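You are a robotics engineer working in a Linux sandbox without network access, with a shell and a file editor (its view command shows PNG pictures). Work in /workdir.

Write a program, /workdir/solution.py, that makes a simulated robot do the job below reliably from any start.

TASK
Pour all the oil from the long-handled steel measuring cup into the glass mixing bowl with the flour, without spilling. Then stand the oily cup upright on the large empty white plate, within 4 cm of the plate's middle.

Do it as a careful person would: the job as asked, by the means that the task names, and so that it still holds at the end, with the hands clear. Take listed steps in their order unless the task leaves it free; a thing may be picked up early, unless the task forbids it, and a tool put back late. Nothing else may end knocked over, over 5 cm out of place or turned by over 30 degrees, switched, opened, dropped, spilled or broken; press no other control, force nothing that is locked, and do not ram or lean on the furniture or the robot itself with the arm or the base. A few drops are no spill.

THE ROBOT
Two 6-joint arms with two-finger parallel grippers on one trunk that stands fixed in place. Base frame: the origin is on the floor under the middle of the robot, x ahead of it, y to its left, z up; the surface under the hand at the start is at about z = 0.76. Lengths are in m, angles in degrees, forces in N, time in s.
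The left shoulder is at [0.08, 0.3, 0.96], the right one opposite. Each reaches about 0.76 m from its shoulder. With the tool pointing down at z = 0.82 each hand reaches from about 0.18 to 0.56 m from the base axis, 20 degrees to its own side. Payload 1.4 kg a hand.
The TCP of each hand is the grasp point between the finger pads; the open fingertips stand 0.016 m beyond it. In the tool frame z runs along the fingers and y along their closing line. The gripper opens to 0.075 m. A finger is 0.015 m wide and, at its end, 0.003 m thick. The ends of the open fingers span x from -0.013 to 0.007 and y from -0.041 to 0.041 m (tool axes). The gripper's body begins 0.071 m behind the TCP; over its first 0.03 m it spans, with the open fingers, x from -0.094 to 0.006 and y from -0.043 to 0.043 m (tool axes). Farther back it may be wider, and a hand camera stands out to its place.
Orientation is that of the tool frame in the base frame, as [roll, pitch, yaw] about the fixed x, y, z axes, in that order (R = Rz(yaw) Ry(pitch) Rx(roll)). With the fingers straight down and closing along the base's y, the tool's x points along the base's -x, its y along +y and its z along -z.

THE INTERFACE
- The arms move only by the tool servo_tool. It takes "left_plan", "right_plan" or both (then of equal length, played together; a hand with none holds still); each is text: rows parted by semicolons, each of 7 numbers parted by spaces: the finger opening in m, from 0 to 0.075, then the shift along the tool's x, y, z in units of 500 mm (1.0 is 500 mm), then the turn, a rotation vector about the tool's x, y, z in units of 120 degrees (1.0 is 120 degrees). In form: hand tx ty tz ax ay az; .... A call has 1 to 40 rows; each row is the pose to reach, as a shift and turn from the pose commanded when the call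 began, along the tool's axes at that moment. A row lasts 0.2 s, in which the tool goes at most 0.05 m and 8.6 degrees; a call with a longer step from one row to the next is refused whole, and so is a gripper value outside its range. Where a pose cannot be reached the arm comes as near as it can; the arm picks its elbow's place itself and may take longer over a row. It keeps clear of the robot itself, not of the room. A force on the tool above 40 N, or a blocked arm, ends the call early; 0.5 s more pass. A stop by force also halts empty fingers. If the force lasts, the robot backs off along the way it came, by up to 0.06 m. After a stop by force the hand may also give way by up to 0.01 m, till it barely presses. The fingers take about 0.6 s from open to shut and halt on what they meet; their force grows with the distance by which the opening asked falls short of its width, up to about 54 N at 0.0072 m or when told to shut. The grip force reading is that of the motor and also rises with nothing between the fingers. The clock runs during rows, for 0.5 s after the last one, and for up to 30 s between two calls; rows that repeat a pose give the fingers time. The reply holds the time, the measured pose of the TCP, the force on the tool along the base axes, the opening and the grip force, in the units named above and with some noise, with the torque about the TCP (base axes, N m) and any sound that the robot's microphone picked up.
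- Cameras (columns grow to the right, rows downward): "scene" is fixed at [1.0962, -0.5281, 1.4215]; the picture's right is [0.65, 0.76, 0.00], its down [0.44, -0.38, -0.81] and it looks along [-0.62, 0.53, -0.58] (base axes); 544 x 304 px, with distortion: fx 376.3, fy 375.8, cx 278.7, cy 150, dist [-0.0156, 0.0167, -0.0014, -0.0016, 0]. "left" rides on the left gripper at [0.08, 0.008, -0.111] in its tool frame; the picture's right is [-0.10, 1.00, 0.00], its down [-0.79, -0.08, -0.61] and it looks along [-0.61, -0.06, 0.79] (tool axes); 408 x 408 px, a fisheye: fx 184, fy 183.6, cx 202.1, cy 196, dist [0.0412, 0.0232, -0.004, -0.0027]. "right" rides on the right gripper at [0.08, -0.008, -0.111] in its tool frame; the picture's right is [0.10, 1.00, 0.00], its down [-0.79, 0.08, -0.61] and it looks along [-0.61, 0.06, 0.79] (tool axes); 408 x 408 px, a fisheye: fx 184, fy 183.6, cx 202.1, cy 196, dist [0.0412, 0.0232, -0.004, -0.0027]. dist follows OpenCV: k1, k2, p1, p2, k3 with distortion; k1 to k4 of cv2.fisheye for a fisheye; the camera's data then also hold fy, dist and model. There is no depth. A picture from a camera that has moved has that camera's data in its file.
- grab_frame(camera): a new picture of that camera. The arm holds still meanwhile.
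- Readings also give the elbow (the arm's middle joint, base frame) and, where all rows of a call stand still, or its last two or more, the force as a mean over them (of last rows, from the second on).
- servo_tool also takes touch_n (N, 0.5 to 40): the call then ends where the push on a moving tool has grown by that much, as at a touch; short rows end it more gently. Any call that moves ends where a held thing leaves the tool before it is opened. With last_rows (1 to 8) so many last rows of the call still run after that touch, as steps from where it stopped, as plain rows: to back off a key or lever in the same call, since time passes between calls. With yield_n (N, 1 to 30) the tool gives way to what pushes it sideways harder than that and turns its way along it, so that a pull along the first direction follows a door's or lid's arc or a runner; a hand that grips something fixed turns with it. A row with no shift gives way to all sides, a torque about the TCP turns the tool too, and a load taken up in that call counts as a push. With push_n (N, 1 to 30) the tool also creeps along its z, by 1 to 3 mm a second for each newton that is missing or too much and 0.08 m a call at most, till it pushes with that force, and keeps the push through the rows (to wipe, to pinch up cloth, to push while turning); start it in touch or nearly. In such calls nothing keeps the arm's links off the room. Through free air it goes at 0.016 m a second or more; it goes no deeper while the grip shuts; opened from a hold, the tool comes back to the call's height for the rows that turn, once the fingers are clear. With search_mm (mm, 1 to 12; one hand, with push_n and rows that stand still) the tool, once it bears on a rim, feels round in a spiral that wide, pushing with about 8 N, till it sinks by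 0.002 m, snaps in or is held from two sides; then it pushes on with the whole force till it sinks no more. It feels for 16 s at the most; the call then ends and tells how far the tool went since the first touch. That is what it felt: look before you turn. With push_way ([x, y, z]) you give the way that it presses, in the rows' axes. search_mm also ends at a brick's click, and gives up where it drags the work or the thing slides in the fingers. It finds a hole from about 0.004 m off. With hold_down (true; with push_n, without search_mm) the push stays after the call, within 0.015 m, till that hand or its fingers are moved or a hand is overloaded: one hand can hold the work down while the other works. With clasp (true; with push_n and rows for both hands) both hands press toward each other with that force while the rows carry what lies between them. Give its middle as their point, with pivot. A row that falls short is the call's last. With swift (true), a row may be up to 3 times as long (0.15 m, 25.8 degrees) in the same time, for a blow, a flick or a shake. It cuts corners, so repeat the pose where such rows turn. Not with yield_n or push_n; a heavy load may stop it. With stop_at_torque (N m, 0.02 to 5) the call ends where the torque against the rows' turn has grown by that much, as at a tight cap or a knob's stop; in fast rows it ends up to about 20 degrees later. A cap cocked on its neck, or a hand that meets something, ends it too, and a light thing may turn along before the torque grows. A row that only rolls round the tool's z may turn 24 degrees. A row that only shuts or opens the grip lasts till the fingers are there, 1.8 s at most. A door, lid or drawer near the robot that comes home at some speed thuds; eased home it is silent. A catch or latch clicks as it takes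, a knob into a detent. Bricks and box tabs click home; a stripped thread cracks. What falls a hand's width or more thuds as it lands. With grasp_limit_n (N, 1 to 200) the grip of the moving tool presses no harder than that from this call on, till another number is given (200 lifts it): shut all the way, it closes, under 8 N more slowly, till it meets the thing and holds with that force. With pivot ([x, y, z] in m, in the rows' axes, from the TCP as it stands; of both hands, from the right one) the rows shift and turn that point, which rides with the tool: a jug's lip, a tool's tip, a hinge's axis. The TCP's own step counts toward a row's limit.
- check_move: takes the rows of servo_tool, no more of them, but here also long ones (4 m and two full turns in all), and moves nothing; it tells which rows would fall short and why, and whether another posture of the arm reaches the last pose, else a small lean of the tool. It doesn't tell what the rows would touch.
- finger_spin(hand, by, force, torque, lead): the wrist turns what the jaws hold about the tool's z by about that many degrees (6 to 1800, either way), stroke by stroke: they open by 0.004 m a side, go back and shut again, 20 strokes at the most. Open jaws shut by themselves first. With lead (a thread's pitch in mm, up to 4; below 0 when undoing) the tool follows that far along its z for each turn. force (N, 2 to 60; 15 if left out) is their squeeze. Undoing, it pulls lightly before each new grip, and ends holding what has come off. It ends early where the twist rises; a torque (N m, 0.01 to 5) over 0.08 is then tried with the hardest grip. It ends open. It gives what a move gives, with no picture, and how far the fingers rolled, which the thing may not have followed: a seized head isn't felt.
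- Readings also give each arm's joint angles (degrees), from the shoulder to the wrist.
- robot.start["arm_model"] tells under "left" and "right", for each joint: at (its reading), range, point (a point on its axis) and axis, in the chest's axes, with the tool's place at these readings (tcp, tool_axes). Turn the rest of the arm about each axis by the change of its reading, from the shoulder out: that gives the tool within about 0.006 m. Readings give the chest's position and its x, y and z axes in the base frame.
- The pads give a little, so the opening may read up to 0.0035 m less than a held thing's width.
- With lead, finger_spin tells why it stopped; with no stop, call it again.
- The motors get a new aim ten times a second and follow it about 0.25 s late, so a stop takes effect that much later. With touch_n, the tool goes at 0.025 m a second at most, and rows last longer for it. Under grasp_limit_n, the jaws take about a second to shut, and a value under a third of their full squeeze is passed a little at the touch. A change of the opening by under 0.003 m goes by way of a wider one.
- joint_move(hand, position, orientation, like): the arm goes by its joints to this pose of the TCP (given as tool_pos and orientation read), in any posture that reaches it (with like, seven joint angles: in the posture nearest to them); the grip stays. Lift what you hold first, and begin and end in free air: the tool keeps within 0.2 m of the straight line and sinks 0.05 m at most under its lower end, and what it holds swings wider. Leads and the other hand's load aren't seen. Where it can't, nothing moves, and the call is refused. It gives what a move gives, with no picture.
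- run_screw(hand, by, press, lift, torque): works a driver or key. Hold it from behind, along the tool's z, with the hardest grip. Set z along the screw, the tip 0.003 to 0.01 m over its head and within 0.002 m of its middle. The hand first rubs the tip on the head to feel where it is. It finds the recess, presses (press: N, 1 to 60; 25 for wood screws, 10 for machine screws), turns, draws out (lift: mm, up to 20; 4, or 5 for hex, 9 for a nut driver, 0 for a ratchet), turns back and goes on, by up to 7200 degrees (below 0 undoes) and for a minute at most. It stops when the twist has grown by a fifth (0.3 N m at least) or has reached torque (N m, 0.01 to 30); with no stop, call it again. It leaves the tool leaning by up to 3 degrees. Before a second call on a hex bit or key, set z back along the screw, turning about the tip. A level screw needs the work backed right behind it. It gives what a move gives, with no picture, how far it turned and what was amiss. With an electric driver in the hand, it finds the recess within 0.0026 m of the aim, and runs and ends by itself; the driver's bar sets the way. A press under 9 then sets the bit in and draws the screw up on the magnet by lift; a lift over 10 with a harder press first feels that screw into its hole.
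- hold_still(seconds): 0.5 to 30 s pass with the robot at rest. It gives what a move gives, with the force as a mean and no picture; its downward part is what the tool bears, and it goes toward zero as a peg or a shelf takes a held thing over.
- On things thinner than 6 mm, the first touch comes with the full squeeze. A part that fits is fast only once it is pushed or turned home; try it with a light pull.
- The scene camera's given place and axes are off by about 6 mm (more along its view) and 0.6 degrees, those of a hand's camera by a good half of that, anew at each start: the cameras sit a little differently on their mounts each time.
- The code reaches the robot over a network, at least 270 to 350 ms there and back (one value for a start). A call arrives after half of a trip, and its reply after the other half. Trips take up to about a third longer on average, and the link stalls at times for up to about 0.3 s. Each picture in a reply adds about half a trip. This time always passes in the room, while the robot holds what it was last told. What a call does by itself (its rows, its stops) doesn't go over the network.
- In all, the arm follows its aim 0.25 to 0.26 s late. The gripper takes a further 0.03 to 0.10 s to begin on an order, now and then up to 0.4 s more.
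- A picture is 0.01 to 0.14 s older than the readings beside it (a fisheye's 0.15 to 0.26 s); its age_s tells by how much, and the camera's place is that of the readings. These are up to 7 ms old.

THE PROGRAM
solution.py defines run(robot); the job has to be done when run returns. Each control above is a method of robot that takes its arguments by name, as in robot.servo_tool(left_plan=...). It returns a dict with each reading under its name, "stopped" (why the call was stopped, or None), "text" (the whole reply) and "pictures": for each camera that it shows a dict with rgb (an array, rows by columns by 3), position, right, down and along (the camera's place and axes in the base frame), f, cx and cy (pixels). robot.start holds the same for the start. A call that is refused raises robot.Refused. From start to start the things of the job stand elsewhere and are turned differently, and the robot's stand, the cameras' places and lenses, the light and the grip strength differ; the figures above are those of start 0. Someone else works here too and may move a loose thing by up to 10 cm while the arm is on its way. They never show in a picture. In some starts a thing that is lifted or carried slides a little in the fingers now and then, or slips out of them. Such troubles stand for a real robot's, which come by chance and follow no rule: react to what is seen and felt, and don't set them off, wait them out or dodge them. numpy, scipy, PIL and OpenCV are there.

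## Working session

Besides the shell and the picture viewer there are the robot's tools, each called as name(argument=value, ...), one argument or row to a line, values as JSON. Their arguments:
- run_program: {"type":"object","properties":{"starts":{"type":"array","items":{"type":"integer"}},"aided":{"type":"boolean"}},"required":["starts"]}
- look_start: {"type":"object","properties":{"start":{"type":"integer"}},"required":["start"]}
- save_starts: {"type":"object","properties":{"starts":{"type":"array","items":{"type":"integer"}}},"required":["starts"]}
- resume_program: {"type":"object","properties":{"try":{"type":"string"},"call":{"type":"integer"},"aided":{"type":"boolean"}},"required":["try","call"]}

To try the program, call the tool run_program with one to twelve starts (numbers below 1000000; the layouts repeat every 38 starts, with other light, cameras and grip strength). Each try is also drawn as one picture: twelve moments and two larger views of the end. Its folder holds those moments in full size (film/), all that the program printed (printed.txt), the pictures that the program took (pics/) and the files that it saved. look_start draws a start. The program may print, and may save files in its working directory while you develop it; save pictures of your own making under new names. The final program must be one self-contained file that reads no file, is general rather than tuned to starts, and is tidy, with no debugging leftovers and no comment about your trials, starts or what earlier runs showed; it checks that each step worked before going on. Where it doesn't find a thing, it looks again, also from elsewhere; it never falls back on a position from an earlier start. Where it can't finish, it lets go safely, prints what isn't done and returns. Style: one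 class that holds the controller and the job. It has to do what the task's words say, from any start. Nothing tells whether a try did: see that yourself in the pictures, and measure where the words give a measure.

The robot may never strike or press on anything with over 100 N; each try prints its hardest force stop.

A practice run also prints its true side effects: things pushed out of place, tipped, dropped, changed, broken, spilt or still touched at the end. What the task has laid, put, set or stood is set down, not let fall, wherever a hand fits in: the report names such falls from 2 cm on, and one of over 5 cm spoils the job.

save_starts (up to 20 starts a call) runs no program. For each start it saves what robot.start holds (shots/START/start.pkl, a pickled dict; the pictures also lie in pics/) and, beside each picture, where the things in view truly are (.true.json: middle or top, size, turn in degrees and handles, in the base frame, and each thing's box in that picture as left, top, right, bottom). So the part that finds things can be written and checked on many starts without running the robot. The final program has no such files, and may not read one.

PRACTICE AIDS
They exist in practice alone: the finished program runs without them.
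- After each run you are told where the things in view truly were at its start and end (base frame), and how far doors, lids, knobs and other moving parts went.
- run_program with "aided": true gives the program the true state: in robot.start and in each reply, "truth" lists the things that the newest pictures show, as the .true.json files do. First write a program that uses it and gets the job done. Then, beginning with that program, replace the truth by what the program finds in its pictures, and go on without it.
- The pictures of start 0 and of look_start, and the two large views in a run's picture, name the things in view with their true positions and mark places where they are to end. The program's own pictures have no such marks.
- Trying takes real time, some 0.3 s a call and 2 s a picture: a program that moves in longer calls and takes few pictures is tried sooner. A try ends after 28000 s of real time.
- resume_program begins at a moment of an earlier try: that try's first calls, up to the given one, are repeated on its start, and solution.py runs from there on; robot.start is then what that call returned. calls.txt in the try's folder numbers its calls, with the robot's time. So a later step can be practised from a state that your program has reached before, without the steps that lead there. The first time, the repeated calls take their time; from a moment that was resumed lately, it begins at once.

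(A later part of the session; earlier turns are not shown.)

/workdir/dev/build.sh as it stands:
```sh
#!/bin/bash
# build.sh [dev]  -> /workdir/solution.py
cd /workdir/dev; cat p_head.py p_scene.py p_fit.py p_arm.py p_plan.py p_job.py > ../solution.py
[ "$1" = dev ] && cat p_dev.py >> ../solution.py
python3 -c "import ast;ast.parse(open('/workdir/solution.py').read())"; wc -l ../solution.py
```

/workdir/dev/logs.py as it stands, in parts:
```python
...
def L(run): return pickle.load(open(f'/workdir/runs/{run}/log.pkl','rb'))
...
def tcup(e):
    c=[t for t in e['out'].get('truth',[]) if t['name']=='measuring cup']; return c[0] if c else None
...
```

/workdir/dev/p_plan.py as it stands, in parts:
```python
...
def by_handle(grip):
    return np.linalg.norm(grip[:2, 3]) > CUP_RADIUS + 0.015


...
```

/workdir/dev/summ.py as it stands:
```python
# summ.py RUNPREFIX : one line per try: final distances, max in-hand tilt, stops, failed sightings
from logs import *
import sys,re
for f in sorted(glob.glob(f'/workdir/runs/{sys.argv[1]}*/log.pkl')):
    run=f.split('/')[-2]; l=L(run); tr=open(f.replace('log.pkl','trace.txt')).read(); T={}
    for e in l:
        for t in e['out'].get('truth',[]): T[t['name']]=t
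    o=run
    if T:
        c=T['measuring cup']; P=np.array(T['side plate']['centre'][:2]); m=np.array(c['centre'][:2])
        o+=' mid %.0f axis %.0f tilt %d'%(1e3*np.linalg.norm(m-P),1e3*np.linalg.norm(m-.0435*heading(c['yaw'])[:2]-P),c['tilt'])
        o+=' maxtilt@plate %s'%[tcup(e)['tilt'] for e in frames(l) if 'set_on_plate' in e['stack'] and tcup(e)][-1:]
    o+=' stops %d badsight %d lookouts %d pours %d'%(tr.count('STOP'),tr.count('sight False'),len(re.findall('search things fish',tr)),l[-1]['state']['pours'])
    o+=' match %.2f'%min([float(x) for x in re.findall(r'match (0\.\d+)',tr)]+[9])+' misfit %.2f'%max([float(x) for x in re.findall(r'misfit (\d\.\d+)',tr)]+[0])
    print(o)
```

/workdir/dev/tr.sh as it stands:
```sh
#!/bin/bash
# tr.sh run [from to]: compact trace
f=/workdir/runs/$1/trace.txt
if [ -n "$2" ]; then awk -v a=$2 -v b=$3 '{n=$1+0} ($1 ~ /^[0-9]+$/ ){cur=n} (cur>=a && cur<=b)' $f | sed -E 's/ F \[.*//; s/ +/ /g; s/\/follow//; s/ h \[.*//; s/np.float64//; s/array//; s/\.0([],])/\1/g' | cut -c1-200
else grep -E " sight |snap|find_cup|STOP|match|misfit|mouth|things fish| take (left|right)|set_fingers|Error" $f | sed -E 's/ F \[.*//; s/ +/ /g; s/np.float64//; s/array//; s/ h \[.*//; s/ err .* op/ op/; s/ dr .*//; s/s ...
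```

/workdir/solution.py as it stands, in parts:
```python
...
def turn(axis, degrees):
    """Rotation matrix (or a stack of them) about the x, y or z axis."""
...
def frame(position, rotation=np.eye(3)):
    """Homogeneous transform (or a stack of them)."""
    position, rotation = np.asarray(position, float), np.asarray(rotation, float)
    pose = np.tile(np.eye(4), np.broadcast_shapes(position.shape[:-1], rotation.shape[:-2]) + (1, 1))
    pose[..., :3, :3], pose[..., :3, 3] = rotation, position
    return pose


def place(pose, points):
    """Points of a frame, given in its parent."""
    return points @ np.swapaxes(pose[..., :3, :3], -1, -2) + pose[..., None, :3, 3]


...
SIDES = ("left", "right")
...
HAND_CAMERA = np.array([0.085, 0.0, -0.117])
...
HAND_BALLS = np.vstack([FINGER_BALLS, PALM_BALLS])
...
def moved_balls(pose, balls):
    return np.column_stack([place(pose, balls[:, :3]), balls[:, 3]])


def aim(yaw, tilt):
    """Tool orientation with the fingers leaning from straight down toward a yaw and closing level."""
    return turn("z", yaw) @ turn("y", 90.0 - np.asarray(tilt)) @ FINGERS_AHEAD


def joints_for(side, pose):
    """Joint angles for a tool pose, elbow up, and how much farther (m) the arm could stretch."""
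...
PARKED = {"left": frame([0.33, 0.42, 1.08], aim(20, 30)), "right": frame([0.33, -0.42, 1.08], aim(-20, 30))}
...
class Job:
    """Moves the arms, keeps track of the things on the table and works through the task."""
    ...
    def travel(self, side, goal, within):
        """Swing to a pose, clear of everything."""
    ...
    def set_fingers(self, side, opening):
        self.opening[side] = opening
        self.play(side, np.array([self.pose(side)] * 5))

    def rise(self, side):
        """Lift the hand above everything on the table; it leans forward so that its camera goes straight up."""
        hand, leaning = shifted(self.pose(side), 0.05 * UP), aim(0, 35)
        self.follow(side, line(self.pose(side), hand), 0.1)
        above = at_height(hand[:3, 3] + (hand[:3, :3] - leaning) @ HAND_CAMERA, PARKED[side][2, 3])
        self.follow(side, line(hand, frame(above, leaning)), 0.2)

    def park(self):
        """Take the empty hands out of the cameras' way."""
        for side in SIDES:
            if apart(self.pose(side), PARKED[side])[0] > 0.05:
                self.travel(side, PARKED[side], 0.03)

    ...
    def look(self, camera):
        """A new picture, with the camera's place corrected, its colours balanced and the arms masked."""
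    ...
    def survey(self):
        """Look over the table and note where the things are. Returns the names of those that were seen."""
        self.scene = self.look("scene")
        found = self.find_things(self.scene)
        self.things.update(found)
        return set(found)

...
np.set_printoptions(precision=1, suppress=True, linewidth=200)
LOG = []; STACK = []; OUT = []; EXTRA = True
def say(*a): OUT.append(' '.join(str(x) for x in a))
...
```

run_program(
  starts=[5,43,38,77,17,19,20,21,28,32],
  aided=true,
)

```text
start 5: the program ran to its end; ended at 319 s after 152 calls; force stops 0; side effects: none; picture: runs/014_start5/film.png
truly, at the start (base frame, m): measuring cup middle [0.74, 0.043, 0.786], turned 57.0 degrees; glass mixing bowl middle [0.596, -0.289, 0.805], turned 135.0 degrees; side plate middle [0.599, 0.183, 0.77], turned -140.0 degrees; oil bottle middle [0.431, -0.293, 0.868], turned 135.0 degrees; bottle cap middle [0.431, -0.293, 0.97], turned 135.0 degrees; plate middle [0.476, -0.135, 0.776], turned 135.0 degrees; striped place mat middle [0.294, -0.24, 0.761], turned -137.0 degrees; egg middle [0.719, -0.23, 0.783], turned 139.0 degrees; striped place mat middle [0.556, -0.527, 0.761], turned 135.0 degrees; measuring spoon middle [0.778, -0.278, 0.771], turned -4.0 degrees; striped place mat middle [0.826, -0.325, 0.761], turned 135.0 degrees; fried meat patty middle [0.681, -0.596, 0.773], turned -120.0 degrees; saucer middle [0.681, -0.595, 0.775], turned 135.0 degrees; food cover middle [0.599, -0.648, 0.84], turned 128.0 degrees; whisk middle [0.826, -0.323, 0.779], turned -146.0 degrees
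truly, at the end (base frame, m): measuring cup middle [0.58, 0.183, 0.792], turned 169.0 degrees; glass mixing bowl middle [0.596, -0.288, 0.805], turned 135.0 degrees; side plate middle [0.599, 0.183, 0.77], turned -140.0 degrees; bottle cap middle [0.431, -0.293, 0.97], turned 135.0 degrees; oil bottle middle [0.431, -0.293, 0.868], turned 135.0 degrees; striped place mat middle [0.294, -0.24, 0.761], turned -137.0 degrees; striped place mat middle [0.556, -0.527, 0.761], turned 135.0 degrees; food cover middle [0.599, -0.648, 0.84], turned 128.0 degrees; plate middle [0.476, -0.135, 0.776], turned 135.0 degrees; striped place mat middle [0.338, -0.713, 0.761], turned 135.0 degrees
take right rim az 16 tilt 62; take left handle az -70 tilt 50; take left handle az -12 tilt 58; take left handle az -9 tilt 58; The cup stands on the plate; its oil is in the bowl.

start 43: the program ran to its end; ended at 214 s after 97 calls; force stops 0; side effects: none; picture: runs/014_start43/film.png
truly, at the start (base frame, m): measuring cup middle [0.74, 0.043, 0.786], turned 57.0 degrees; glass mixing bowl middle [0.596, -0.289, 0.805], turned 135.0 degrees; side plate middle [0.599, 0.183, 0.77], turned -140.0 degrees; oil bottle middle [0.431, -0.293, 0.868], turned 135.0 degrees; bottle cap middle [0.431, -0.293, 0.97], turned 135.0 degrees; plate middle [0.476, -0.135, 0.776], turned 135.0 degrees; striped place mat middle [0.294, -0.24, 0.761], turned -137.0 degrees; egg middle [0.719, -0.23, 0.783], turned 139.0 degrees; striped place mat middle [0.556, -0.527, 0.761], turned 135.0 degrees; measuring spoon middle [0.778, -0.278, 0.771], turned -4.0 degrees; striped place mat middle [0.826, -0.325, 0.761], turned 135.0 degrees; fried meat patty middle [0.681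, -0.596, 0.773], turned -120.0 degrees; saucer middle [0.681, -0.595, 0.775], turned 135.0 degrees; food cover middle [0.599, -0.648, 0.84], turned 128.0 degrees; whisk middle [0.826, -0.323, 0.779], turned -146.0 degrees
truly, at the end (base frame, m): measuring cup middle [0.581, 0.189, 0.792], turned 169.0 degrees; glass mixing bowl middle [0.596, -0.288, 0.805], turned 135.0 degrees; side plate middle [0.599, 0.183, 0.77], turned -140.0 degrees; bottle cap middle [0.431, -0.293, 0.97], turned 135.0 degrees; oil bottle middle [0.431, -0.293, 0.868], turned 135.0 degrees; striped place mat middle [0.294, -0.24, 0.761], turned -137.0 degrees; striped place mat middle [0.556, -0.527, 0.761], turned 135.0 degrees; food cover middle [0.599, -0.648, 0.84], turned 128.0 degrees; plate middle [0.476, -0.135, 0.776], turned 135.0 degrees; striped place mat middle [0.338, -0.713, 0.761], turned 135.0 degrees
take right rim az -5 tilt 62; take left handle az -23 tilt 58; The cup stands on the plate; its oil is in the bowl.

start 38: the program ran to its end; ended at 350 s after 168 calls; force stops 0; side effects: none; picture: runs/014_start38/film.png
truly, at the start (base frame, m): measuring cup middle [0.753, 0.035, 0.786], turned 16.0 degrees; glass mixing bowl middle [0.631, -0.253, 0.805], turned 135.0 degrees; side plate middle [0.634, 0.204, 0.77], turned -142.0 degrees; striped place mat middle [0.33, -0.205, 0.761], turned -137.0 degrees; oil bottle middle [0.466, -0.257, 0.868], turned 135.0 degrees; bottle cap middle [0.466, -0.257, 0.97], turned 135.0 degrees; plate middle [0.512, -0.1, 0.776], turned 135.0 degrees; striped place mat middle [0.591, -0.492, 0.761], turned 135.0 degrees; striped place mat middle [0.374, -0.678, 0.761], turned 135.0 degrees
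truly, at the end (base frame, m): measuring cup middle [0.614, 0.207, 0.792], turned 169.0 degrees; glass mixing bowl middle [0.631, -0.253, 0.805], turned 135.0 degrees; side plate middle [0.634, 0.204, 0.77], turned -142.0 degrees; bottle cap middle [0.466, -0.257, 0.97], turned 135.0 degrees; oil bottle middle [0.466, -0.257, 0.868], turned 135.0 degrees; striped place mat middle [0.33, -0.205, 0.761], turned -137.0 degrees; striped place mat middle [0.374, -0.678, 0.761], turned 135.0 degrees; striped place mat middle [0.591, -0.492, 0.761], turned 135.0 degrees; food cover middle [0.634, -0.613, 0.84], turned 128.0 degrees
take left rim az -14 tilt 58; take left rim az -13 tilt 56; take left rim az -65 tilt 34; take left handle az -81 tilt 58; The cup stands on the plate; its oil is in the bowl.

start 77: the program ran to its end; ended at 183 s after 83 calls; force stops 0; side effects: none; picture: runs/014_start77/film.png
truly, at the start (base frame, m): measuring cup middle [0.469, -0.012, 0.786], turned 179.0 degrees; glass mixing bowl middle [0.733, 0.075, 0.805], turned -90.0 degrees; side plate middle [0.4, -0.208, 0.77], turned -106.0 degrees; whisk middle [0.594, 0.262, 0.779], turned -11.0 degrees; mug middle [0.32, 0.482, 0.804], turned -90.0 degrees; striped place mat middle [0.595, 0.263, 0.761], turned -90.0 degrees; measuring spoon middle [0.596, 0.197, 0.771], turned 131.0 degrees; egg middle [0.605, 0.121, 0.783], turned -86.0 degrees; baking powder packet middle [0.668, 0.428, 0.771], turned -89.0 degrees; plate middle [0.709, -0.117, 0.776], turned -90.0 degrees; tub lid middle [0.737, 0.488, 0.816], turned -90.0 degrees; margarine tub middle [0.737, 0.488, 0.788], turned -90.0 degrees; cereal bowl middle [0.32, 0.7, 0.794], turned -90.0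 degrees
truly, at the end (base frame, m): measuring cup middle [0.378, -0.197, 0.792], turned 165.0 degrees; glass mixing bowl middle [0.732, 0.075, 0.805], turned -90.0 degrees; side plate middle [0.4, -0.208, 0.77], turned -107.0 degrees; mug middle [0.32, 0.482, 0.804], turned -90.0 degrees; whisk middle [0.594, 0.262, 0.779], turned -11.0 degrees; cereal bowl middle [0.32, 0.7, 0.794], turned -90.0 degrees; striped place mat middle [0.595, 0.263, 0.761], turned -90.0 degrees
take right handle az -2 tilt 54; take right handle az 3 tilt 54; The cup stands on the plate; its oil is in the bowl.

start 17: the program ran to its end; ended at 933 s after 300 calls; force stops 0; side effects: measuring cup tipped; spilled 76 ml or g; measuring cup was dropped, not set down; something was spilt; picture: runs/014_start17/film.png
truly, at the start (base frame, m): measuring cup middle [0.642, 0.065, 0.786], turned 135.0 degrees; glass mixing bowl middle [0.631, -0.183, 0.805], turned 135.0 degrees; side plate middle [0.737, 0.246, 0.77], turned 123.0 degrees; oil bottle middle [0.466, -0.187, 0.868], turned 135.0 degrees; bottle cap middle [0.466, -0.187, 0.97], turned 135.0 degrees; striped place mat middle [0.33, -0.134, 0.761], turned -137.0 degrees; striped place mat middle [0.591, -0.421, 0.761], turned 135.0 degrees; plate middle [0.512, -0.029, 0.776], turned 135.0 degrees; striped place mat middle [0.374, -0.607, 0.761], turned 135.0 degrees; food cover middle [0.634, -0.542, 0.84], turned 128.0 degrees; fried meat patty middle [0.716, -0.49, 0.773], turned -120.0 degrees; saucer middle [0.717, -0.489, 0.775], turned 135.0 degrees; egg middle [0.754, -0.124, 0.783], turned 139.0 degrees; measuring spoon middle [0.814, -0.172, 0.771], turned -4.0 degrees
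truly, at the end (base frame, m): measuring cup middle [0.702, 0.118, 0.794], turned 47.0 degrees; glass mixing bowl middle [0.631, -0.183, 0.805], turned 135.0 degrees; side plate middle [0.737, 0.246, 0.77], turned 123.0 degrees; bottle cap middle [0.466, -0.187, 0.97], turned 135.0 degrees; oil bottle middle [0.466, -0.187, 0.868], turned 135.0 degrees; striped place mat middle [0.374, -0.607, 0.761], turned 135.0 degrees; striped place mat middle [0.591, -0.421, 0.761], turned 135.0 degrees; food cover middle [0.634, -0.542, 0.84], turned 128.0 degrees; striped place mat middle [0.33, -0.134, 0.761], turned -137.0 degrees
take left handle az -45 tilt 54; The left arm was stopped: stopped in row 16 (left hand): the held thing left the tool; the commanded pose is now the measured one
take left rim az 50 tilt 42; take left rim az -90 tilt 42; take left rim az 50 tilt 42; take left rim az 50 tilt 42; take left rim az 50 tilt 42; take left rim az 50 tilt 42; take left rim az 50 tilt 42; take left rim az 50 tilt 42; take left rim az 50 tilt 42; take left rim az 20 tilt 42; take left rim az 50 tilt 42; take left rim az 50 tilt 42; take left rim az 20 tilt 42; take left rim az 50 tilt 42; take left rim az 50 tilt 42; take left rim az 50 tilt 42; take left rim az 50 tilt 42; take left rim az 50 tilt 42; take left rim az -90 tilt 42; take left rim az 50 tilt 42; take left rim az -90 tilt 42; Not done: the oil is not poured and the cup does not stand in the middle of the plate (it took too many attempts).

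start 19: the program ran to its end; ended at 158 s after 79 calls; force stops 0; side effects: none; picture: runs/014_start19/film.png
truly, at the start (base frame, m): measuring cup middle [0.642, 0.065, 0.786], turned 135.0 degrees; glass mixing bowl middle [0.631, -0.183, 0.805], turned 135.0 degrees; side plate middle [0.704, 0.304, 0.77], turned 11.0 degrees; oil bottle middle [0.466, -0.187, 0.868], turned 135.0 degrees; bottle cap middle [0.466, -0.187, 0.97], turned 135.0 degrees; striped place mat middle [0.33, -0.134, 0.761], turned -137.0 degrees; striped place mat middle [0.591, -0.421, 0.761], turned 135.0 degrees; plate middle [0.512, -0.029, 0.776], turned 135.0 degrees; striped place mat middle [0.374, -0.607, 0.761], turned 135.0 degrees; food cover middle [0.634, -0.542, 0.84], turned 128.0 degrees; saucer middle [0.717, -0.489, 0.775], turned 135.0 degrees; egg middle [0.754, -0.124, 0.783], turned 139.0 degrees; measuring spoon middle [0.814, -0.172, 0.771], turned -4.0 degrees
truly, at the end (base frame, m): measuring cup middle [0.682, 0.302, 0.792], turned 180.0 degrees; glass mixing bowl middle [0.631, -0.182, 0.805], turned 135.0 degrees; side plate middle [0.704, 0.304, 0.77], turned 10.0 degrees; bottle cap middle [0.466, -0.187, 0.97], turned 135.0 degrees; oil bottle middle [0.466, -0.187, 0.868], turned 135.0 degrees; striped place mat middle [0.374, -0.607, 0.761], turned 135.0 degrees; striped place mat middle [0.591, -0.421, 0.761], turned 135.0 degrees; food cover middle [0.634, -0.542, 0.84], turned 128.0 degrees; striped place mat middle [0.33, -0.134, 0.761], turned -137.0 degrees
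take left handle az -44 tilt 54; The cup stands on the plate; its oil is in the bowl.

start 20: the program ran to its end; ended at 204 s after 84 calls; force stops 0; side effects: measuring cup tipped; spilled 77 ml or g; carrot plate was pushed out of place; something was spilt; picture: runs/014_start20/film.png
truly, at the start (base frame, m): measuring cup middle [0.645, 0.038, 0.786], turned 131.0 degrees; glass mixing bowl middle [0.631, -0.183, 0.805], turned 135.0 degrees; side plate middle [0.693, 0.29, 0.77], turned -100.0 degrees; oil bottle middle [0.466, -0.187, 0.868], turned 135.0 degrees; bottle cap middle [0.466, -0.187, 0.97], turned 135.0 degrees; striped place mat middle [0.33, -0.134, 0.761], turned -137.0 degrees; striped place mat middle [0.591, -0.421, 0.761], turned 135.0 degrees; plate middle [0.512, -0.029, 0.776], turned 135.0 degrees; striped place mat middle [0.374, -0.607, 0.761], turned 135.0 degrees; food cover middle [0.634, -0.542, 0.84], turned 128.0 degrees; fried meat patty middle [0.716, -0.49, 0.773], turned -120.0 degrees; saucer middle [0.717, -0.489, 0.775], turned 135.0 degrees; egg middle [0.754, -0.124, 0.783], turned 139.0 degrees; measuring spoon middle [0.814, -0.172, 0.771], turned -4.0 degrees
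truly, at the end (base frame, m): measuring cup middle [0.602, -0.081, 0.837], turned -76.0 degrees; glass mixing bowl middle [0.631, -0.183, 0.805], turned 135.0 degrees; side plate middle [0.693, 0.29, 0.77], turned -100.0 degrees; bottle cap middle [0.466, -0.187, 0.97], turned 135.0 degrees; oil bottle middle [0.466, -0.187, 0.868], turned 135.0 degrees; striped place mat middle [0.374, -0.607, 0.761], turned 135.0 degrees; food cover middle [0.634, -0.542, 0.84], turned 128.0 degrees; striped place mat middle [0.591, -0.421, 0.761], turned 135.0 degrees; striped place mat middle [0.329, -0.134, 0.761], turned -137.0 degrees
take left handle az -50 tilt 58; The left arm was stopped: stopped in row 11 (left hand): the held thing left the tool; the commanded pose is now the measured one
take left handle az -54 tilt 50; Not done: the oil is not poured and the cup does not stand in the middle of the plate (the cup could not be found).

start 21: the program ran to its end; ended at 156 s after 80 calls; force stops 0; side effects: none; picture: runs/014_start21/film.png
truly, at the start (base frame, m): measuring cup middle [0.642, 0.065, 0.786], turned 135.0 degrees; glass mixing bowl middle [0.631, -0.183, 0.805], turned 135.0 degrees; side plate middle [0.728, 0.301, 0.77], turned 25.0 degrees; oil bottle middle [0.466, -0.187, 0.868], turned 135.0 degrees; bottle cap middle [0.466, -0.187, 0.97], turned 135.0 degrees; striped place mat middle [0.33, -0.134, 0.761], turned -137.0 degrees; striped place mat middle [0.591, -0.421, 0.761], turned 135.0 degrees; plate middle [0.512, -0.029, 0.776], turned 135.0 degrees; striped place mat middle [0.374, -0.607, 0.761], turned 135.0 degrees; food cover middle [0.634, -0.542, 0.84], turned 128.0 degrees; fried meat patty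 middle [0.716, -0.49, 0.773], turned -120.0 degrees; saucer middle [0.717, -0.489, 0.775], turned 135.0 degrees; egg middle [0.754, -0.124, 0.783], turned 139.0 degrees; measuring spoon middle [0.814, -0.172, 0.771], turned -4.0 degrees
truly, at the end (base frame, m): measuring cup middle [0.707, 0.3, 0.792], turned 180.0 degrees; glass mixing bowl middle [0.631, -0.182, 0.805], turned 135.0 degrees; side plate middle [0.728, 0.301, 0.77], turned 24.0 degrees; bottle cap middle [0.466, -0.187, 0.97], turned 135.0 degrees; oil bottle middle [0.466, -0.187, 0.868], turned 135.0 degrees; striped place mat middle [0.374, -0.607, 0.761], turned 135.0 degrees; food cover middle [0.634, -0.542, 0.84], turned 128.0 degrees; striped place mat middle [0.591, -0.421, 0.761], turned 135.0 degrees; striped place mat middle [0.33, -0.134, 0.761], turned -137.0 degrees
take left handle az -45 tilt 58; The cup stands on the plate; its oil is in the bowl.

start 28: the program ran to its end; ended at 230 s after 114 calls; force stops 0; side effects: none; picture: runs/014_start28/film.png
truly, at the start (base frame, m): measuring cup middle [0.714, 0.037, 0.786], turned 46.0 degrees; glass mixing bowl middle [0.631, -0.183, 0.805], turned 135.0 degrees; side plate middle [0.695, 0.351, 0.77], turned -24.0 degrees; oil bottle middle [0.466, -0.187, 0.868], turned 135.0 degrees; bottle cap middle [0.466, -0.187, 0.97], turned 135.0 degrees; striped place mat middle [0.33, -0.134, 0.761], turned -137.0 degrees; striped place mat middle [0.591, -0.421, 0.761], turned 135.0 degrees; plate middle [0.512, -0.029, 0.776], turned 135.0 degrees; striped place mat middle [0.374, -0.607, 0.761], turned 135.0 degrees; food cover middle [0.634, -0.542, 0.84], turned 128.0 degrees; fried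 meat patty middle [0.716, -0.49, 0.773], turned -120.0 degrees; saucer middle [0.717, -0.489, 0.775], turned 135.0 degrees; egg middle [0.754, -0.124, 0.783], turned 139.0 degrees; measuring spoon middle [0.814, -0.172, 0.771], turned -4.0 degrees
truly, at the end (base frame, m): measuring cup middle [0.677, 0.349, 0.792], turned -176.0 degrees; glass mixing bowl middle [0.631, -0.182, 0.805], turned 135.0 degrees; side plate middle [0.695, 0.351, 0.77], turned -24.0 degrees; bottle cap middle [0.466, -0.187, 0.97], turned 135.0 degrees; oil bottle middle [0.466, -0.187, 0.868], turned 135.0 degrees; striped place mat middle [0.374, -0.607, 0.761], turned 135.0 degrees; food cover middle [0.634, -0.542, 0.84], turned 128.0 degrees; striped place mat middle [0.591, -0.421, 0.761], turned 135.0 degrees; striped place mat middle [0.33, -0.134, 0.761], turned -137.0 degrees
take left rim az -65 tilt 58; take left handle az -56 tilt 50; The cup stands on the plate; its oil is in the bowl.

start 32: the program ran to its end; ended at 238 s after 114 calls; force stops 0; side effects: none; picture: runs/014_start32/film.png
truly, at the start (base frame, m): measuring cup middle [0.679, 0.018, 0.786], turned 37.0 degrees; glass mixing bowl middle [0.596, -0.218, 0.805], turned 135.0 degrees; side plate middle [0.689, 0.327, 0.77], turned -175.0 degrees; oil bottle middle [0.431, -0.222, 0.868], turned 135.0 degrees; bottle cap middle [0.431, -0.222, 0.97], turned 135.0 degrees; striped place mat middle [0.556, -0.456, 0.761], turned 135.0 degrees; plate middle [0.476, -0.065, 0.776], turned 135.0 degrees; striped place mat middle [0.294, -0.17, 0.761], turned -137.0 degrees; egg middle [0.719, -0.16, 0.783], turned 139.0 degrees; food cover middle [0.599, -0.577, 0.84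], turned 128.0 degrees; measuring spoon middle [0.778, -0.207, 0.771], turned -4.0 degrees; fried meat patty middle [0.681, -0.525, 0.773], turned -120.0 degrees; saucer middle [0.681, -0.524, 0.775], turned 135.0 degrees; striped place mat middle [0.826, -0.254, 0.761], turned 135.0 degrees; whisk middle [0.826, -0.252, 0.779], turned -146.0 degrees; striped place mat middle [0.338, -0.643, 0.761], turned 135.0 degrees
truly, at the end (base frame, m): measuring cup middle [0.671, 0.322, 0.792], turned 179.0 degrees; glass mixing bowl middle [0.596, -0.217, 0.805], turned 135.0 degrees; side plate middle [0.689, 0.327, 0.77], turned -175.0 degrees; bottle cap middle [0.431, -0.222, 0.97], turned 135.0 degrees; oil bottle middle [0.431, -0.222, 0.868], turned 135.0 degrees; striped place mat middle [0.338, -0.643, 0.761], turned 135.0 degrees; striped place mat middle [0.556, -0.457, 0.761], turned 135.0 degrees; food cover middle [0.599, -0.577, 0.84], turned 128.0 degrees; striped place mat middle [0.294, -0.17, 0.761], turned -137.0 degrees
take left rim az -67 tilt 50; take left handle az -87 tilt 50; The cup stands on the plate; its oil is in the bowl.
```

```bash
cd /workdir; python3 dev/summ.py 014; dev/tr.sh 014_start17 15 32; echo; dev/tr.sh 014_start20 15 84 | grep -v "match\|misfit\|things fish\|search/"
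```

```text
014_start17 mid 133 axis 172 tilt 85 maxtilt@plate [] stops 1 badsight 21 lookouts 21 pours 0 match 0.42 misfit 1.01
014_start19 mid 22 axis 22 tilt 0 maxtilt@plate [3] stops 0 badsight 0 lookouts 0 pours 1 match 0.69 misfit 0.75
014_start20 mid 382 axis 344 tilt 86 maxtilt@plate [] stops 1 badsight 0 lookouts 4 pours 1 match 0.64 misfit 0.56
014_start21 mid 21 axis 23 tilt 0 maxtilt@plate [1] stops 0 badsight 0 lookouts 0 pours 1 match 0.66 misfit 0.53
014_start28 mid 18 axis 25 tilt 0 maxtilt@plate [1] stops 0 badsight 0 lookouts 0 pours 1 match 0.65 misfit 0.72
014_start32 mid 19 axis 26 tilt 0 maxtilt@plate [7] stops 0 badsight 0 lookouts 0 pours 1 match 0.63 misfit 0.42
014_start38 mid 20 axis 23 tilt 0 maxtilt@plate [3] stops 0 badsight 0 lookouts 0 pours 1 match 0.60 misfit 0.59
014_start43 mid 19 axis 25 tilt 0 maxtilt@plate [1] stops 0 badsight 0 lookouts 0 pours 1 match 0.65 misfit 0.47
014_start5 mid 19 axis 25 tilt 0 maxtilt@plate [1] stops 0 badsight 0 lookouts 0 pours 1 match 0.63 misfit 0.53
014_start77 mid 25 axis 20 tilt 0 maxtilt@plate [3] stops 0 badsight 0 lookouts 0 pours 1 match 0.58 misfit 0.94
 15 t35 take sight True cup [677.3 25.7 812. ] 135.4 offsets [ 0.7 0.1 0.4 -1.6 -1.8 -2.4] shift [ 7. -16.3 0. ] TRUE [642. 65. 786.] yaw 135.0 tilt 0
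 16 t40 take/go l 9 pos [618. 84.3 835.4] err [1.1 0.2 1.4] [-0.1 -0.1 0. ] op 41.8 dr [ 0.1 -0.1 -0.3]
 17 t42 take/go l 7 pos [619.5 83.3 805.3] err [ 0.6 -0.1 1.3] [-0.1 -0.4 0.2] op 41.8 dr [ 0.2 -0.4 0.2]
 18 t44 take/set_fingers l 5 pos [619.3 83.4 804. ] err [-0.2 0.1 -1.3] [ 0. 0.1 -0.1] op 17.8 dr [ 0.1 -0.3 0.2]
 19 t47 take/go l 10 pos [606.2 88.5 832.2] err [ -8.1 3.3 -16.8] [1.1 2.8 0.2] op 17.5 dr [-0.6 -0.5 -1.1]
 20 t48 take/go/settle l 4 pos [611. 87.1 842.7] err [-3.2 1.9 -6.3] [0.4 1.1 0.1] op 17.5 dr [-0.9 -0.6 -1.6]
 22 t48 snap believed [637.5 60.1 823.9] 135 tilt 2 TRUE [628. 68. 821.] yaw 135.0 tilt 4
 23 t48 survey {'plate': [743, 237], 'bowl': [641, -189], 'dish': [517, -37], 'bottle': [470, -193]} missing set() TRUE [628. 68. 821.] yaw 135.0 tilt 4
 STOP 24 stopped in row 16 (left hand): the held thing left the tool; the commanded pose is now the measured one
 25 t58 recover/let_go/set_fingers l 5 pos [618.5 -28.1 966.2] err [-0.6 0.4 -1. ] [0.1 0.2 0. ] op 42.6 dr [ 0. -0.1 -0.1]
 26 t61 recover/let_go/go l 10 pos [ 602.9 -16.2 1049.4] err [ 1.8 1.6 -6.8] [0.2 0.5 0.3] op 42.6 dr [-0.2 -0.6 0.3]
 27 t67 search/park/travel l 27 pos [ 328.4 420.1 1086.5] err [-1.6 0.1 6.5] [ 0.2 -0.9 0.1] op 42.6 dr [ 0.2 -0.1 -0. ]
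 28 t67 search survey {'plate': [743, 237], 'bowl': [641, -188], 'dish': [518, -37], 'bottle': [470, -193]} missing set() TRUE [702. 118. 794.] yaw 47.0 tilt 85
 28 t67 search find_cup None
 29 t72 search/travel l 12 pos [ 448.6 197.6 1078.5] err [-1.4 -2.4 -1.5] [-0.1 0.4 -0.5] op 42.6 dr [ 0.1 -0.1 -0.2]
 31 t76 search/park/travel l 12 pos [ 329.7 421.2 1082.8] err [-0.3 1.2 2.8] [ 0.7 -0.3 0.5] op 42.6 dr [ 0.3 0.1 -0.2]
 31 t76 search things fish {'plate': [744, 235], 'bowl': [658, -198], 'dish': [521, -37], 'bottle': [479, -200]}
 match h0.25@-24/0.23
 31 t76 search find_cup (([602.3, 99.5, 812. ]), (-24.000000000000004))
 31 t76 check_oil mouth None
 31 t76 take take left rim az 50 tilt 42
 32 t88 take/travel l 17 pos [513.6 144.6 961.4] err [-2.1 0.9 -1.6] [-0. 0.5 -0.3] op 42.6 dr [ 0.6 -0.6 0.1]

 15 t35 take sight True cup [682.1 -0.7 812. ] 131.4 offsets [ 0.6 -0.3 0.1 0.2 -0.8 -2.6] shift [ -0.3 -13.3 0. ] TRUE [645. 38. 786.] yaw 131.0 tilt 0
 16 t39 take/go l 10 pos [626.8 62.4 834.8] err [1. 0.7 0.8] [-0.2 -0.2 0.1] op 42.0 dr [ 0.2 -0.1 -0.1]
 17 t41 take/go l 7 pos [628. 59.8 805.3] err [ 0.1 -1. 1.3] [ 0.1 -0.4 0.2] op 42.0 dr [ 0.3 -0.4 0.2]
 18 t44 take/set_fingers l 5 pos [628.3 59.7 804.8] err [ 0.3 -0.1 -0.5] [-0.1 -0.1 -0.2] op 16.9 dr [ 0.2 -0.3 0.2]
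 19 t46 take/go l 10 pos [613.5 67.5 827. ] err [ -9.7 4.7 -22. ] [1.3 3.4 0.2] op 16.9 dr [-0.7 -0.6 -1.1]
 20 t48 take/go/settle l 5 pos [620.3 63. 842.3] err [-2.9 0.2 -6.7] [0.3 1.2 0. ] op 16.9 dr [-1.1 -0.5 -1.7]
 22 t48 snap believed [644.8 35.3 822.6] 131 tilt 2 TRUE [636. 40. 821.] yaw 131.0 tilt 2
 23 t48 survey {'plate': [701, 284], 'bowl': [646, -185], 'dish': [523, -35], 'bottle': [477, -190]} missing set() TRUE [636. 40. 822.] yaw 131.0 tilt 2
 STOP 24 stopped in row 11 (left hand): the held thing left the tool; the commanded pose is now the measured one
 25 t56 recover/let_go/set_fingers l 5 pos [627.2 29.9 930.8] err [-0.2 0.7 -0.2] [0. 0.1 0. ] op 41.8 dr [ 0. -0. -0.1]
 26 t59 recover/let_go/go l 10 pos [ 608.7 38.7 1013.4] err [-0.2 0.1 -7.4] [0.3 1. 0.2] op 41.8 dr [-0.4 0. -0.4]
 28 t65 search survey {'plate': [701, 284], 'bowl': [646, -186], 'dish': [523, -35], 'bottle': [477, -190]} missing set() TRUE [594. 75. 786.] yaw 126.0 tilt 0
 28 t65 search find_cup (([627.8, 35.8, 812. ]), (126.0))
 28 t65 check_oil mouth (([0., 0., 0.]), 'oil 0.63')
 28 t65 take take left handle az -54 tilt 50
 29 t74 take/travel l 18 pos [518.1 127. 963.8] err [-1.8 2.1 -0.2] [-0.2 -0.1 -0.1] op 41.8 dr [ 0. 0. -0.6]
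 30 t74 take survey {'plate': [701, 284], 'bowl': [646, -186], 'dish': [523, -35], 'bottle': [477, -190]} missing set() TRUE [594. 75. 786.] yaw 126.0 tilt 0
 30 t74 take find_cup (([627.8, 35.9, 812. ]), (126.0))
 31 t77 take/sight_cup/go l 3 pos [519. 124.8 962.8] err [-0.8 -0.1 -1.2] [ 0.2 0.5 -0. ] op 41.8 dr [-0.1 0.3 -1. ]
 33 t81 take/sight_cup/go l 6 pos [542.4 110. 929.5] err [0.1 0. 0.5] [-0.3 0.1 -0.1] op 41.8 dr [-0.1 0.4 -1.1]
 35 t85 take/sight_cup/go l 5 pos [558.8 103.4 894. ] err [-0.5 0.7 -0. ] [0. 0. 0.3] op 41.8 dr [-0. 0.1 -0.9]
 36 t85 take sight True cup [627. 31.1 812. ] 126.8 offsets [ 0.8 -0.1 -0.2 -0.1 -1.3 -3.5] shift [ -1.1 -18. 0. ] TRUE [594. 75. 786.] yaw 126.0 tilt 0
 37 t89 take/go l 9 pos [573. 97.1 833.5] err [-2.8 -0.4 -0.5] [-0.1 0.1 -0.3] op 41.8 dr [ 0.2 -0.4 -0.7]
 38 t91 take/go l 7 pos [579.4 97.8 805.1] err [1.5 1.1 1.1] [-0.1 -0.3 0.2] op 41.8 dr [ 0.3 -0.4 -0.5]
 39 t93 take/set_fingers l 5 pos [579.4 97.6 805.2] err [-0. -0.2 0. ] [-0.1 -0.1 -0. ] op 16.8 dr [ 0.3 -0.5 -0.4]
 40 t96 take/go l 10 pos [566.7 100.6 835.5] err [ -6.5 2. -13.5] [1. 1.9 0.1] op 16.8 dr [-0.4 -0.8 -0.9]
 41 t98 take/go/settle l 3 pos [572.2 101.6 844.5] err [-1. 3. -4.5] [0.6 0.9 0.2] op 16.8 dr [-0.7 -0.5 -1.7]
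 43 t98 snap believed [593.3 70.1 824.5] 127 tilt 1 TRUE [585. 78. 824.] yaw 127.0 tilt 1
 44 t98 survey {'plate': [700, 279], 'bowl': [645, -190], 'dish': [523, -39], 'bottle': [477, -195]} missing set() TRUE [585. 78. 824.] yaw 127.0 tilt 1
 45 t106 pour/travel l 26 pos [608.8 -81.3 940.7] err [2.1 6.4 6.7] [ 0.3 -0.2 0.6] op 0.4 dr [-0.2 -0.3 -2.5]
 47 t106 pour snap believed [ 628.2 -117.5 928.4] 121 tilt 10 TRUE [575. -70. 869.] yaw -77.0 tilt 87
 48 t106 pour/has_stayed survey {'plate': [700, 279], 'bowl': [643, -190], 'dish': [526, -38], 'bottle': [477, -195]} missing set() TRUE [575. -70. 869.] yaw -77.0 tilt 87
 49 t110 pour/travel l 4 pos [610.7 -87.4 924.3] err [ 4.3 0.7 10.3] [-0.6 -1.6 0.4] op 0.4 dr [ 0.4 -0.5 -1.7]
 50 t112 pour/travel/settle l 3 pos [610.4 -88.3 922. ] err [ 4. -0.3 8. ] [-0.6 -1.4 0.2] op 0.4 dr [ 0.6 -0.4 -1. ]
 52 t112 pour snap believed [ 629.8 -124.9 910.7] 120 tilt 11 TRUE [579. -77. 850.] yaw -85.0 tilt 87
 53 t116 pour l 9 pos [604. -98. 919.6] err [ -7.4 -13.2 2.7] [-1.9 0.6 -1.7] op 0.4 dr [ 0.6 -0.3 -0.4]
 54 t118 pour l 10 pos [616.1 -81.9 910.7] err [-0.3 0. -9.5] [ 0.6 0.4 -0. ] op 0.4 dr [-0. -0.4 -0.2]
 55 t120 pour/settle l 3 pos [615.6 -81. 912.5] err [-0.8 0.9 -7.7] [0.6 0.7 0. ] op 0.4 dr [-0.4 -0.4 -0.4]
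 56 t121 pour/settle l 3 pos [615. -81.7 914.8] err [-1.4 0.2 -5.4] [ 0.2 0.8 -0.2] op 0.4 dr [-0.7 -0.5 -0.7]
 57 t125 pour l 16 pos [620.4 -79.1 923.9] err [-1.8 0.2 -0.8] [0.2 0.7 0.1] op 0.4 dr [-0.5 -0.4 -1.4]
 58 t130 pour l 16 pos [626.9 -77.6 933.6] err [-0.4 -0.1 4.2] [-0.4 0. 0.3] op 0.4 dr [-0.1 -0.5 -1.6]
 59 t134 pour l 16 pos [630.5 -75.7 932.8] err [-1.6 0.8 -1.4] [0.3 0.4 0. ] op 0.4 dr [ 0.2 -1. -1.7]
 60 t138 pour l 16 pos [635. -74.9 939.7] err [-1.2 1.2 0.9] [-0.2 -0. 0.3] op 0.4 dr [ 0.4 -1.4 -1.4]
 62 t146 pour l 15 pos [629.2 -77.5 923.5] err [ 1.3 -0.1 -6.3] [ 0.3 0.1 -0.4] op 0.4 dr [-0.2 -1.2 -1.2]
 63 t150 pour l 15 pos [618.5 -83.6 924.5] err [ 1. -2.2 3.5] [-0.2 -0.6 -0.5] op 0.4 dr [-0.3 -0.8 -1.1]
 64 t154 pour l 15 pos [615.3 -84.8 926.6] err [ 8.9 3.2 12.6] [ 0.1 -2.8 0.6] op 0.4 dr [ 0. -0.2 -0.7]
 65 t156 pour/go l 3 pos [606.4 -87.9 933.2] err [ 0.9 -0.4 -0.8] [-0.1 -0.2 -0.1] op 0.4 dr [-0.1 -0.3 -0.4]
 67 t156 snap believed [ 625.4 -124.4 921.2] 120 tilt 10 TRUE [573. -76. 861.] yaw -75.0 tilt 88
 68 t158 let_go/set_fingers l 5 pos [605.2 -88.3 933.3] err [-1.2 -0.4 0. ] [ 0. 0.5 -0.2] op 41.6 dr [-0.1 0.4 -0.5]
 69 t161 let_go/go l 10 pos [ 589.7 -75.4 1019.5] err [ 1. 1.1 -3.8] [0.3 0.4 0.2] op 41.6 dr [-0.5 0.7 -0.8]
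 71 t168 search survey {'plate': [700, 279], 'bowl': [645, -190], 'dish': [472, -50], 'bottle': [477, -195]} missing set() TRUE [602. -81. 837.] yaw -76.0 tilt 86
 71 t168 search find_cup None
 74 t177 search find_cup None
 77 t185 search find_cup None
 78 t185 search survey {'plate': [700, 279], 'bowl': [645, -190], 'dish': [472, -50], 'bottle': [477, -195]} missing set() TRUE [602. -81. 837.] yaw -76.0 tilt 86
 78 t185 search find_cup None
 81 t195 search find_cup None
 84 t203 search find_cup None
```

View /workdir/runs/014_start20/film.png

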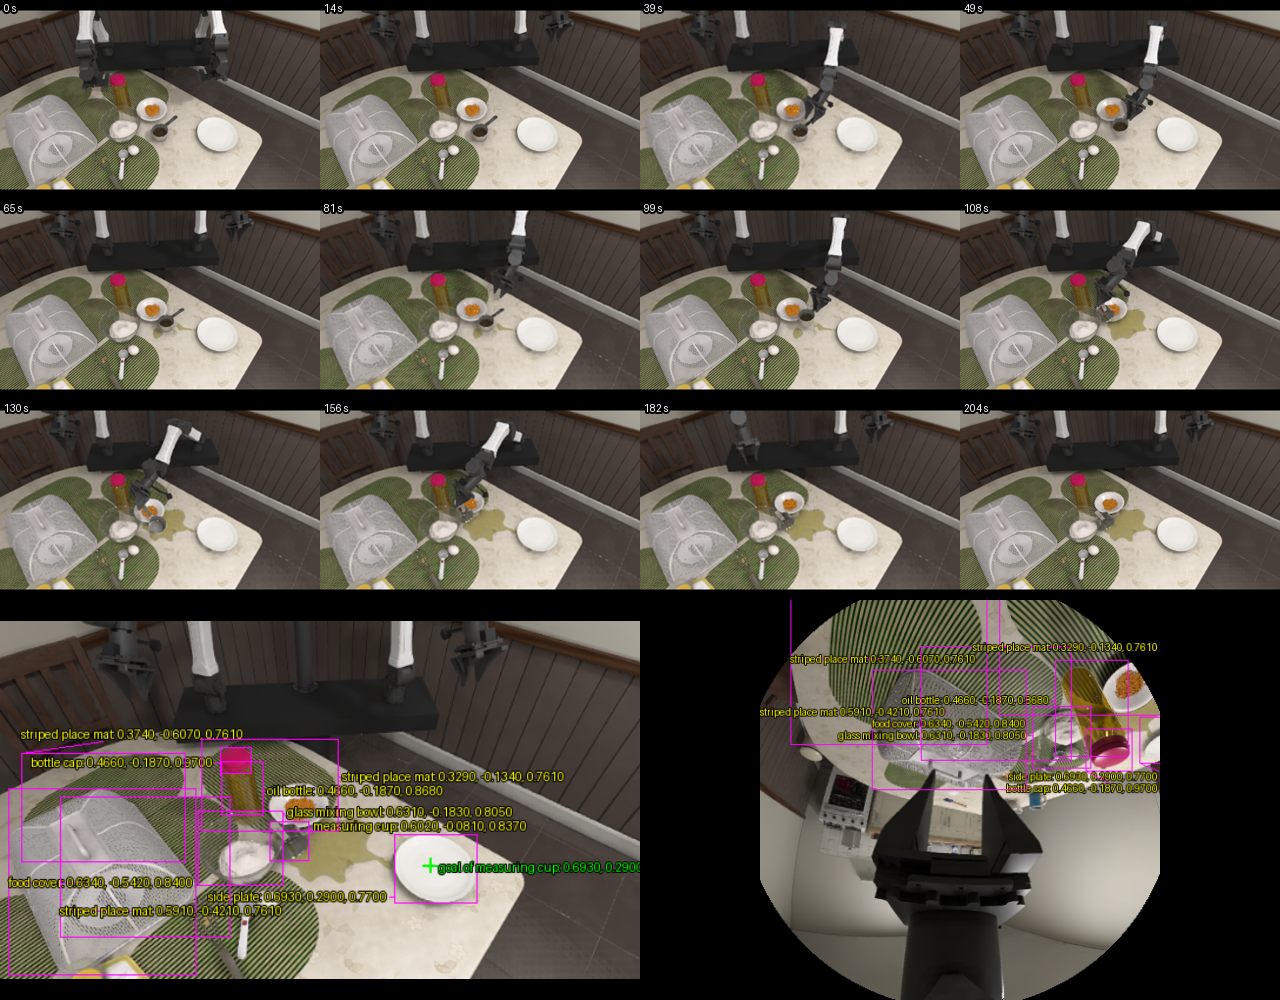

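```bash
cd /workdir/dev && cat > t_lost.py <<'E'
from logs import *
for f in sorted(glob.glob('/workdir/runs/0[01][0-9]*/log.pkl')):
    run=f.split('/')[-2]
    if run<'009': continue
    l=L(run)
    for i,e in enumerate(l):
        if e.get('call')=='servo_tool' and e['out'].get('stopped'):
            st=e['state']; side=st.get('side'); g=st.get('grip')
            prev=[x for x in l[:i] if x['call']=='servo_tool'][-1]
            bef=[tcup(x) for x in l[:i] if tcup(x)][-1]; aft=[tcup(x) for x in l[i+1:] if tcup(x)][:1]
            print(run,e['n'],'handle' if g is not None and by_handle(g) else 'rim','/'.join(e['stack'][1:]),e['out']['stopped'][:20],'rows',list(e['kw'].values())[0].count(';')+1,'op',e['out'][side+'_opening'],'F',prev['out'][side+'_grasp_force'],'tcp',np.array(prev['out'][side+'_tool_pos'])*1e3,np.array(e['out'][side+'_tool_pos'])*1e3,'\n     cup',bef['centre'],bef['yaw'],bef['tilt'],'->',[(a['centre'],a['yaw'],a['tilt']) for a in aft])
l=L('014_start20'); print(l[24]['out']['text'][:1500]); print(l[45]['out']['text'][:300])
E
python3 t_lost.py
```

```text
010_start10 23 handle pour/travel/follow/play stopped in row 10 (l rows 15 op 0.0001 F 58.9 tcp [525.1  60.2 848.1] [444.5  39.4 903. ] 
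     cup [0.538, 0.051, 0.836] 140.0 0 -> [([0.465, 0.066, 0.786], 168.0, 0)]
010_start5 77 rim set_aside/travel/follow/play stopped in row 9 (le rows 17 op 0.0 F 59.5 tcp [555.7  24.1 854.4] [510.1  46.  931.2] 
     cup [0.588, 0.061, 0.834] 87.0 4 -> [([0.516, 0.062, 0.786], 99.0, 0)]
012_start0 26 rim set_aside/set_down/travel/follow/play stopped in row 20 (l rows 21 op 0.0 F 54.2 tcp [682.6  -6.1 858.7] [583.5   6.4 870. ] 
     cup [0.747, 0.029, 0.826] 11.0 4 -> [([0.638, 0.04, 0.786], 40.0, 0)]
014_start17 24 handle pour/travel/follow/play stopped in row 16 (l rows 26 op 0.0 F 51.8 tcp [609.3  87.4 840.8] [617.2 -28.6 965.1] 
     cup [0.628, 0.068, 0.821] 135.0 4 -> [([0.702, 0.118, 0.794], 47.0, 85)]
014_start20 24 handle pour/travel/follow/play stopped in row 11 (l rows 34 op 0.0 F 58.1 tcp [620.8  60.3 839.6] [628.1  26.2 928.4] 
     cup [0.636, 0.04, 0.822] 131.0 2 -> [([0.594, 0.075, 0.786], 126.0, 0)]
time_s: 53.7
left_tool_pos: [0.6281, 0.0262, 0.9284]
left_orientation: [172.7, 61.4, 121.6]
left_wrist_force: [2.1, -0.7, 0.4]
left_torque: [0.04, 0.08, -0.02]
left_opening: 0.0
left_grasp_force: 41.3
left_joint angles: [20.3, 45.8, 0.0, 71.6, 4.5, 64.0, -19.2]
left_elbow: [0.2561, 0.2279, 1.1443]
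right_tool_pos: [0.3292, -0.4197, 1.0798]
right_orientation: [179.9, 30.3, 160.3]
right_wrist_force: [0.7, 0.0, -0.6]
right_torque: [-0.01, 0.02, 0.02]
right_opening: 0.0422
right_grasp_force: 0.1
right_joint angles: [-24.9, -9.7, 0.0, 92.7, 66.7, 87.2, -4.5]
right_elbow: [0.0411, -0.2906, 1.2224]
left joints allow a turn about the tool's z of: [100.0, -140.0]
chest position: [-0.0001, 0.0, 0.9601]
chest axes: [[1.0, 0.0, 0.0], [0.0, 1.0, 0.0], [0.0, 0.0, 1.0]]
stopped in row 11 (left hand): the held thing left the tool; the commanded pose is now the measured one
time_s: 106.2
left_tool_pos: [0.6079, -0.0841, 0.9367]
left_orientation: [172.4, 59.1, 112.8]
left_wrist_force: [-3.0, 4.0, 0.6]
left_torque: [0.22, 0.06, -0.08]
left_opening: 0.0004
left_grasp_force: 58.1
left_joint angles: [30.4, 58.4, 0.0, 44.9, 20.5, 66.3, -19.6]
left_elbow: [0.272, 0.1769, 1.09
```

View /workdir/start0/pics/000_left.png

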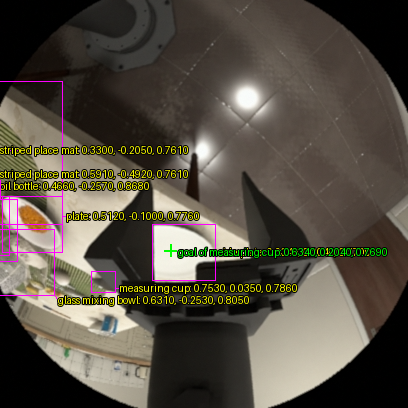

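```bash
cd /workdir/dev && mkdir -p old2 && cp p_*.py old2/ && ./build.sh && cp ../solution.py old2/solution_edge.py
cat > x_hand.py <<'E'

def work(self):
    for side in SIDES: self.rise(side)
    self.park(); self.survey()
    for hand in (1, -1):
        goal = frame([0.5, 0.12, 1.0], aim(-20, 90) @ turn("z", 90 * hand))
        self.travel("left", goal, 0.005)
        self.opening["left"] = 0.03; self.set_fingers("left", 0.03)
        for pos, az, tilt in (([0.40, -0.03, 1.0], 40, 52), ([0.50, -0.02, 1.0], 70, 52)):
            self.travel("right", frame(pos, aim(az, tilt)), 0.02)
            self.look("right")
        self.travel("right", PARKED["right"], 0.03)
        self.look("scene")
Job.work = work
E
./build.sh dev; sed -i 's/EXTRA = True/EXTRA = False/' ../solution.py; cat x_hand.py >> ../solution.py; python3 - <<'E'
from logs import *
for hand in (1,-1):
    g=frame([0.5, 0.12, 1.0], aim(-20, 90) @ turn("z", 90 * hand)); print(joints_for('left',g), place(g,HAND_CAMERA[None])*1e3)
    L_=moved_balls(g,HAND_BALLS)
    for pos, az, tilt in (([0.40, -0.03, 1.0], 40, 52), ([0.50, -0.02, 1.0], 70, 52)):
        r=frame(pos,aim(az,tilt)); R=moved_balls(r,HAND_BALLS); print(joints_for('right',r),1e3*(np.linalg.norm(L_[:,None,:3]-R[:,:3],axis=-1)-L_[:,3:]-R[:,3]).min())
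E
```

```text
1098 ../solution.py
1165 ../solution.py
(array([-31.5,  18.2,  52.2, -70.5,  11.5,  90. ]), np.float64(0.2915874537392874)) [[ 419.1  239.9 1000. ]]
(array([38. ,  0.7, 22.5, 14.8,  1.6, -1.3]), np.float64(0.17997171408845597)) 56.014081625688746
(array([ 24.3,  27.6, -13.4,  34.1,  34.4, -32.3]), np.float64(0.07567335054427726)) 83.43224970547674
(array([-15.3,  17.4,  53.5, -70.9,  -4.7, -90. ]), np.float64(0.29675670328351955)) [[ 361.    80.1 1000. ]]
(array([38. ,  0.7, 22.5, 14.8,  1.6, -1.3]), np.float64(0.17997171408845597)) 65.3993231747031
(array([ 24.3,  27.6, -13.4,  34.1,  34.4, -32.3]), np.float64(0.07567335054427726)) 111.13601566852712
```

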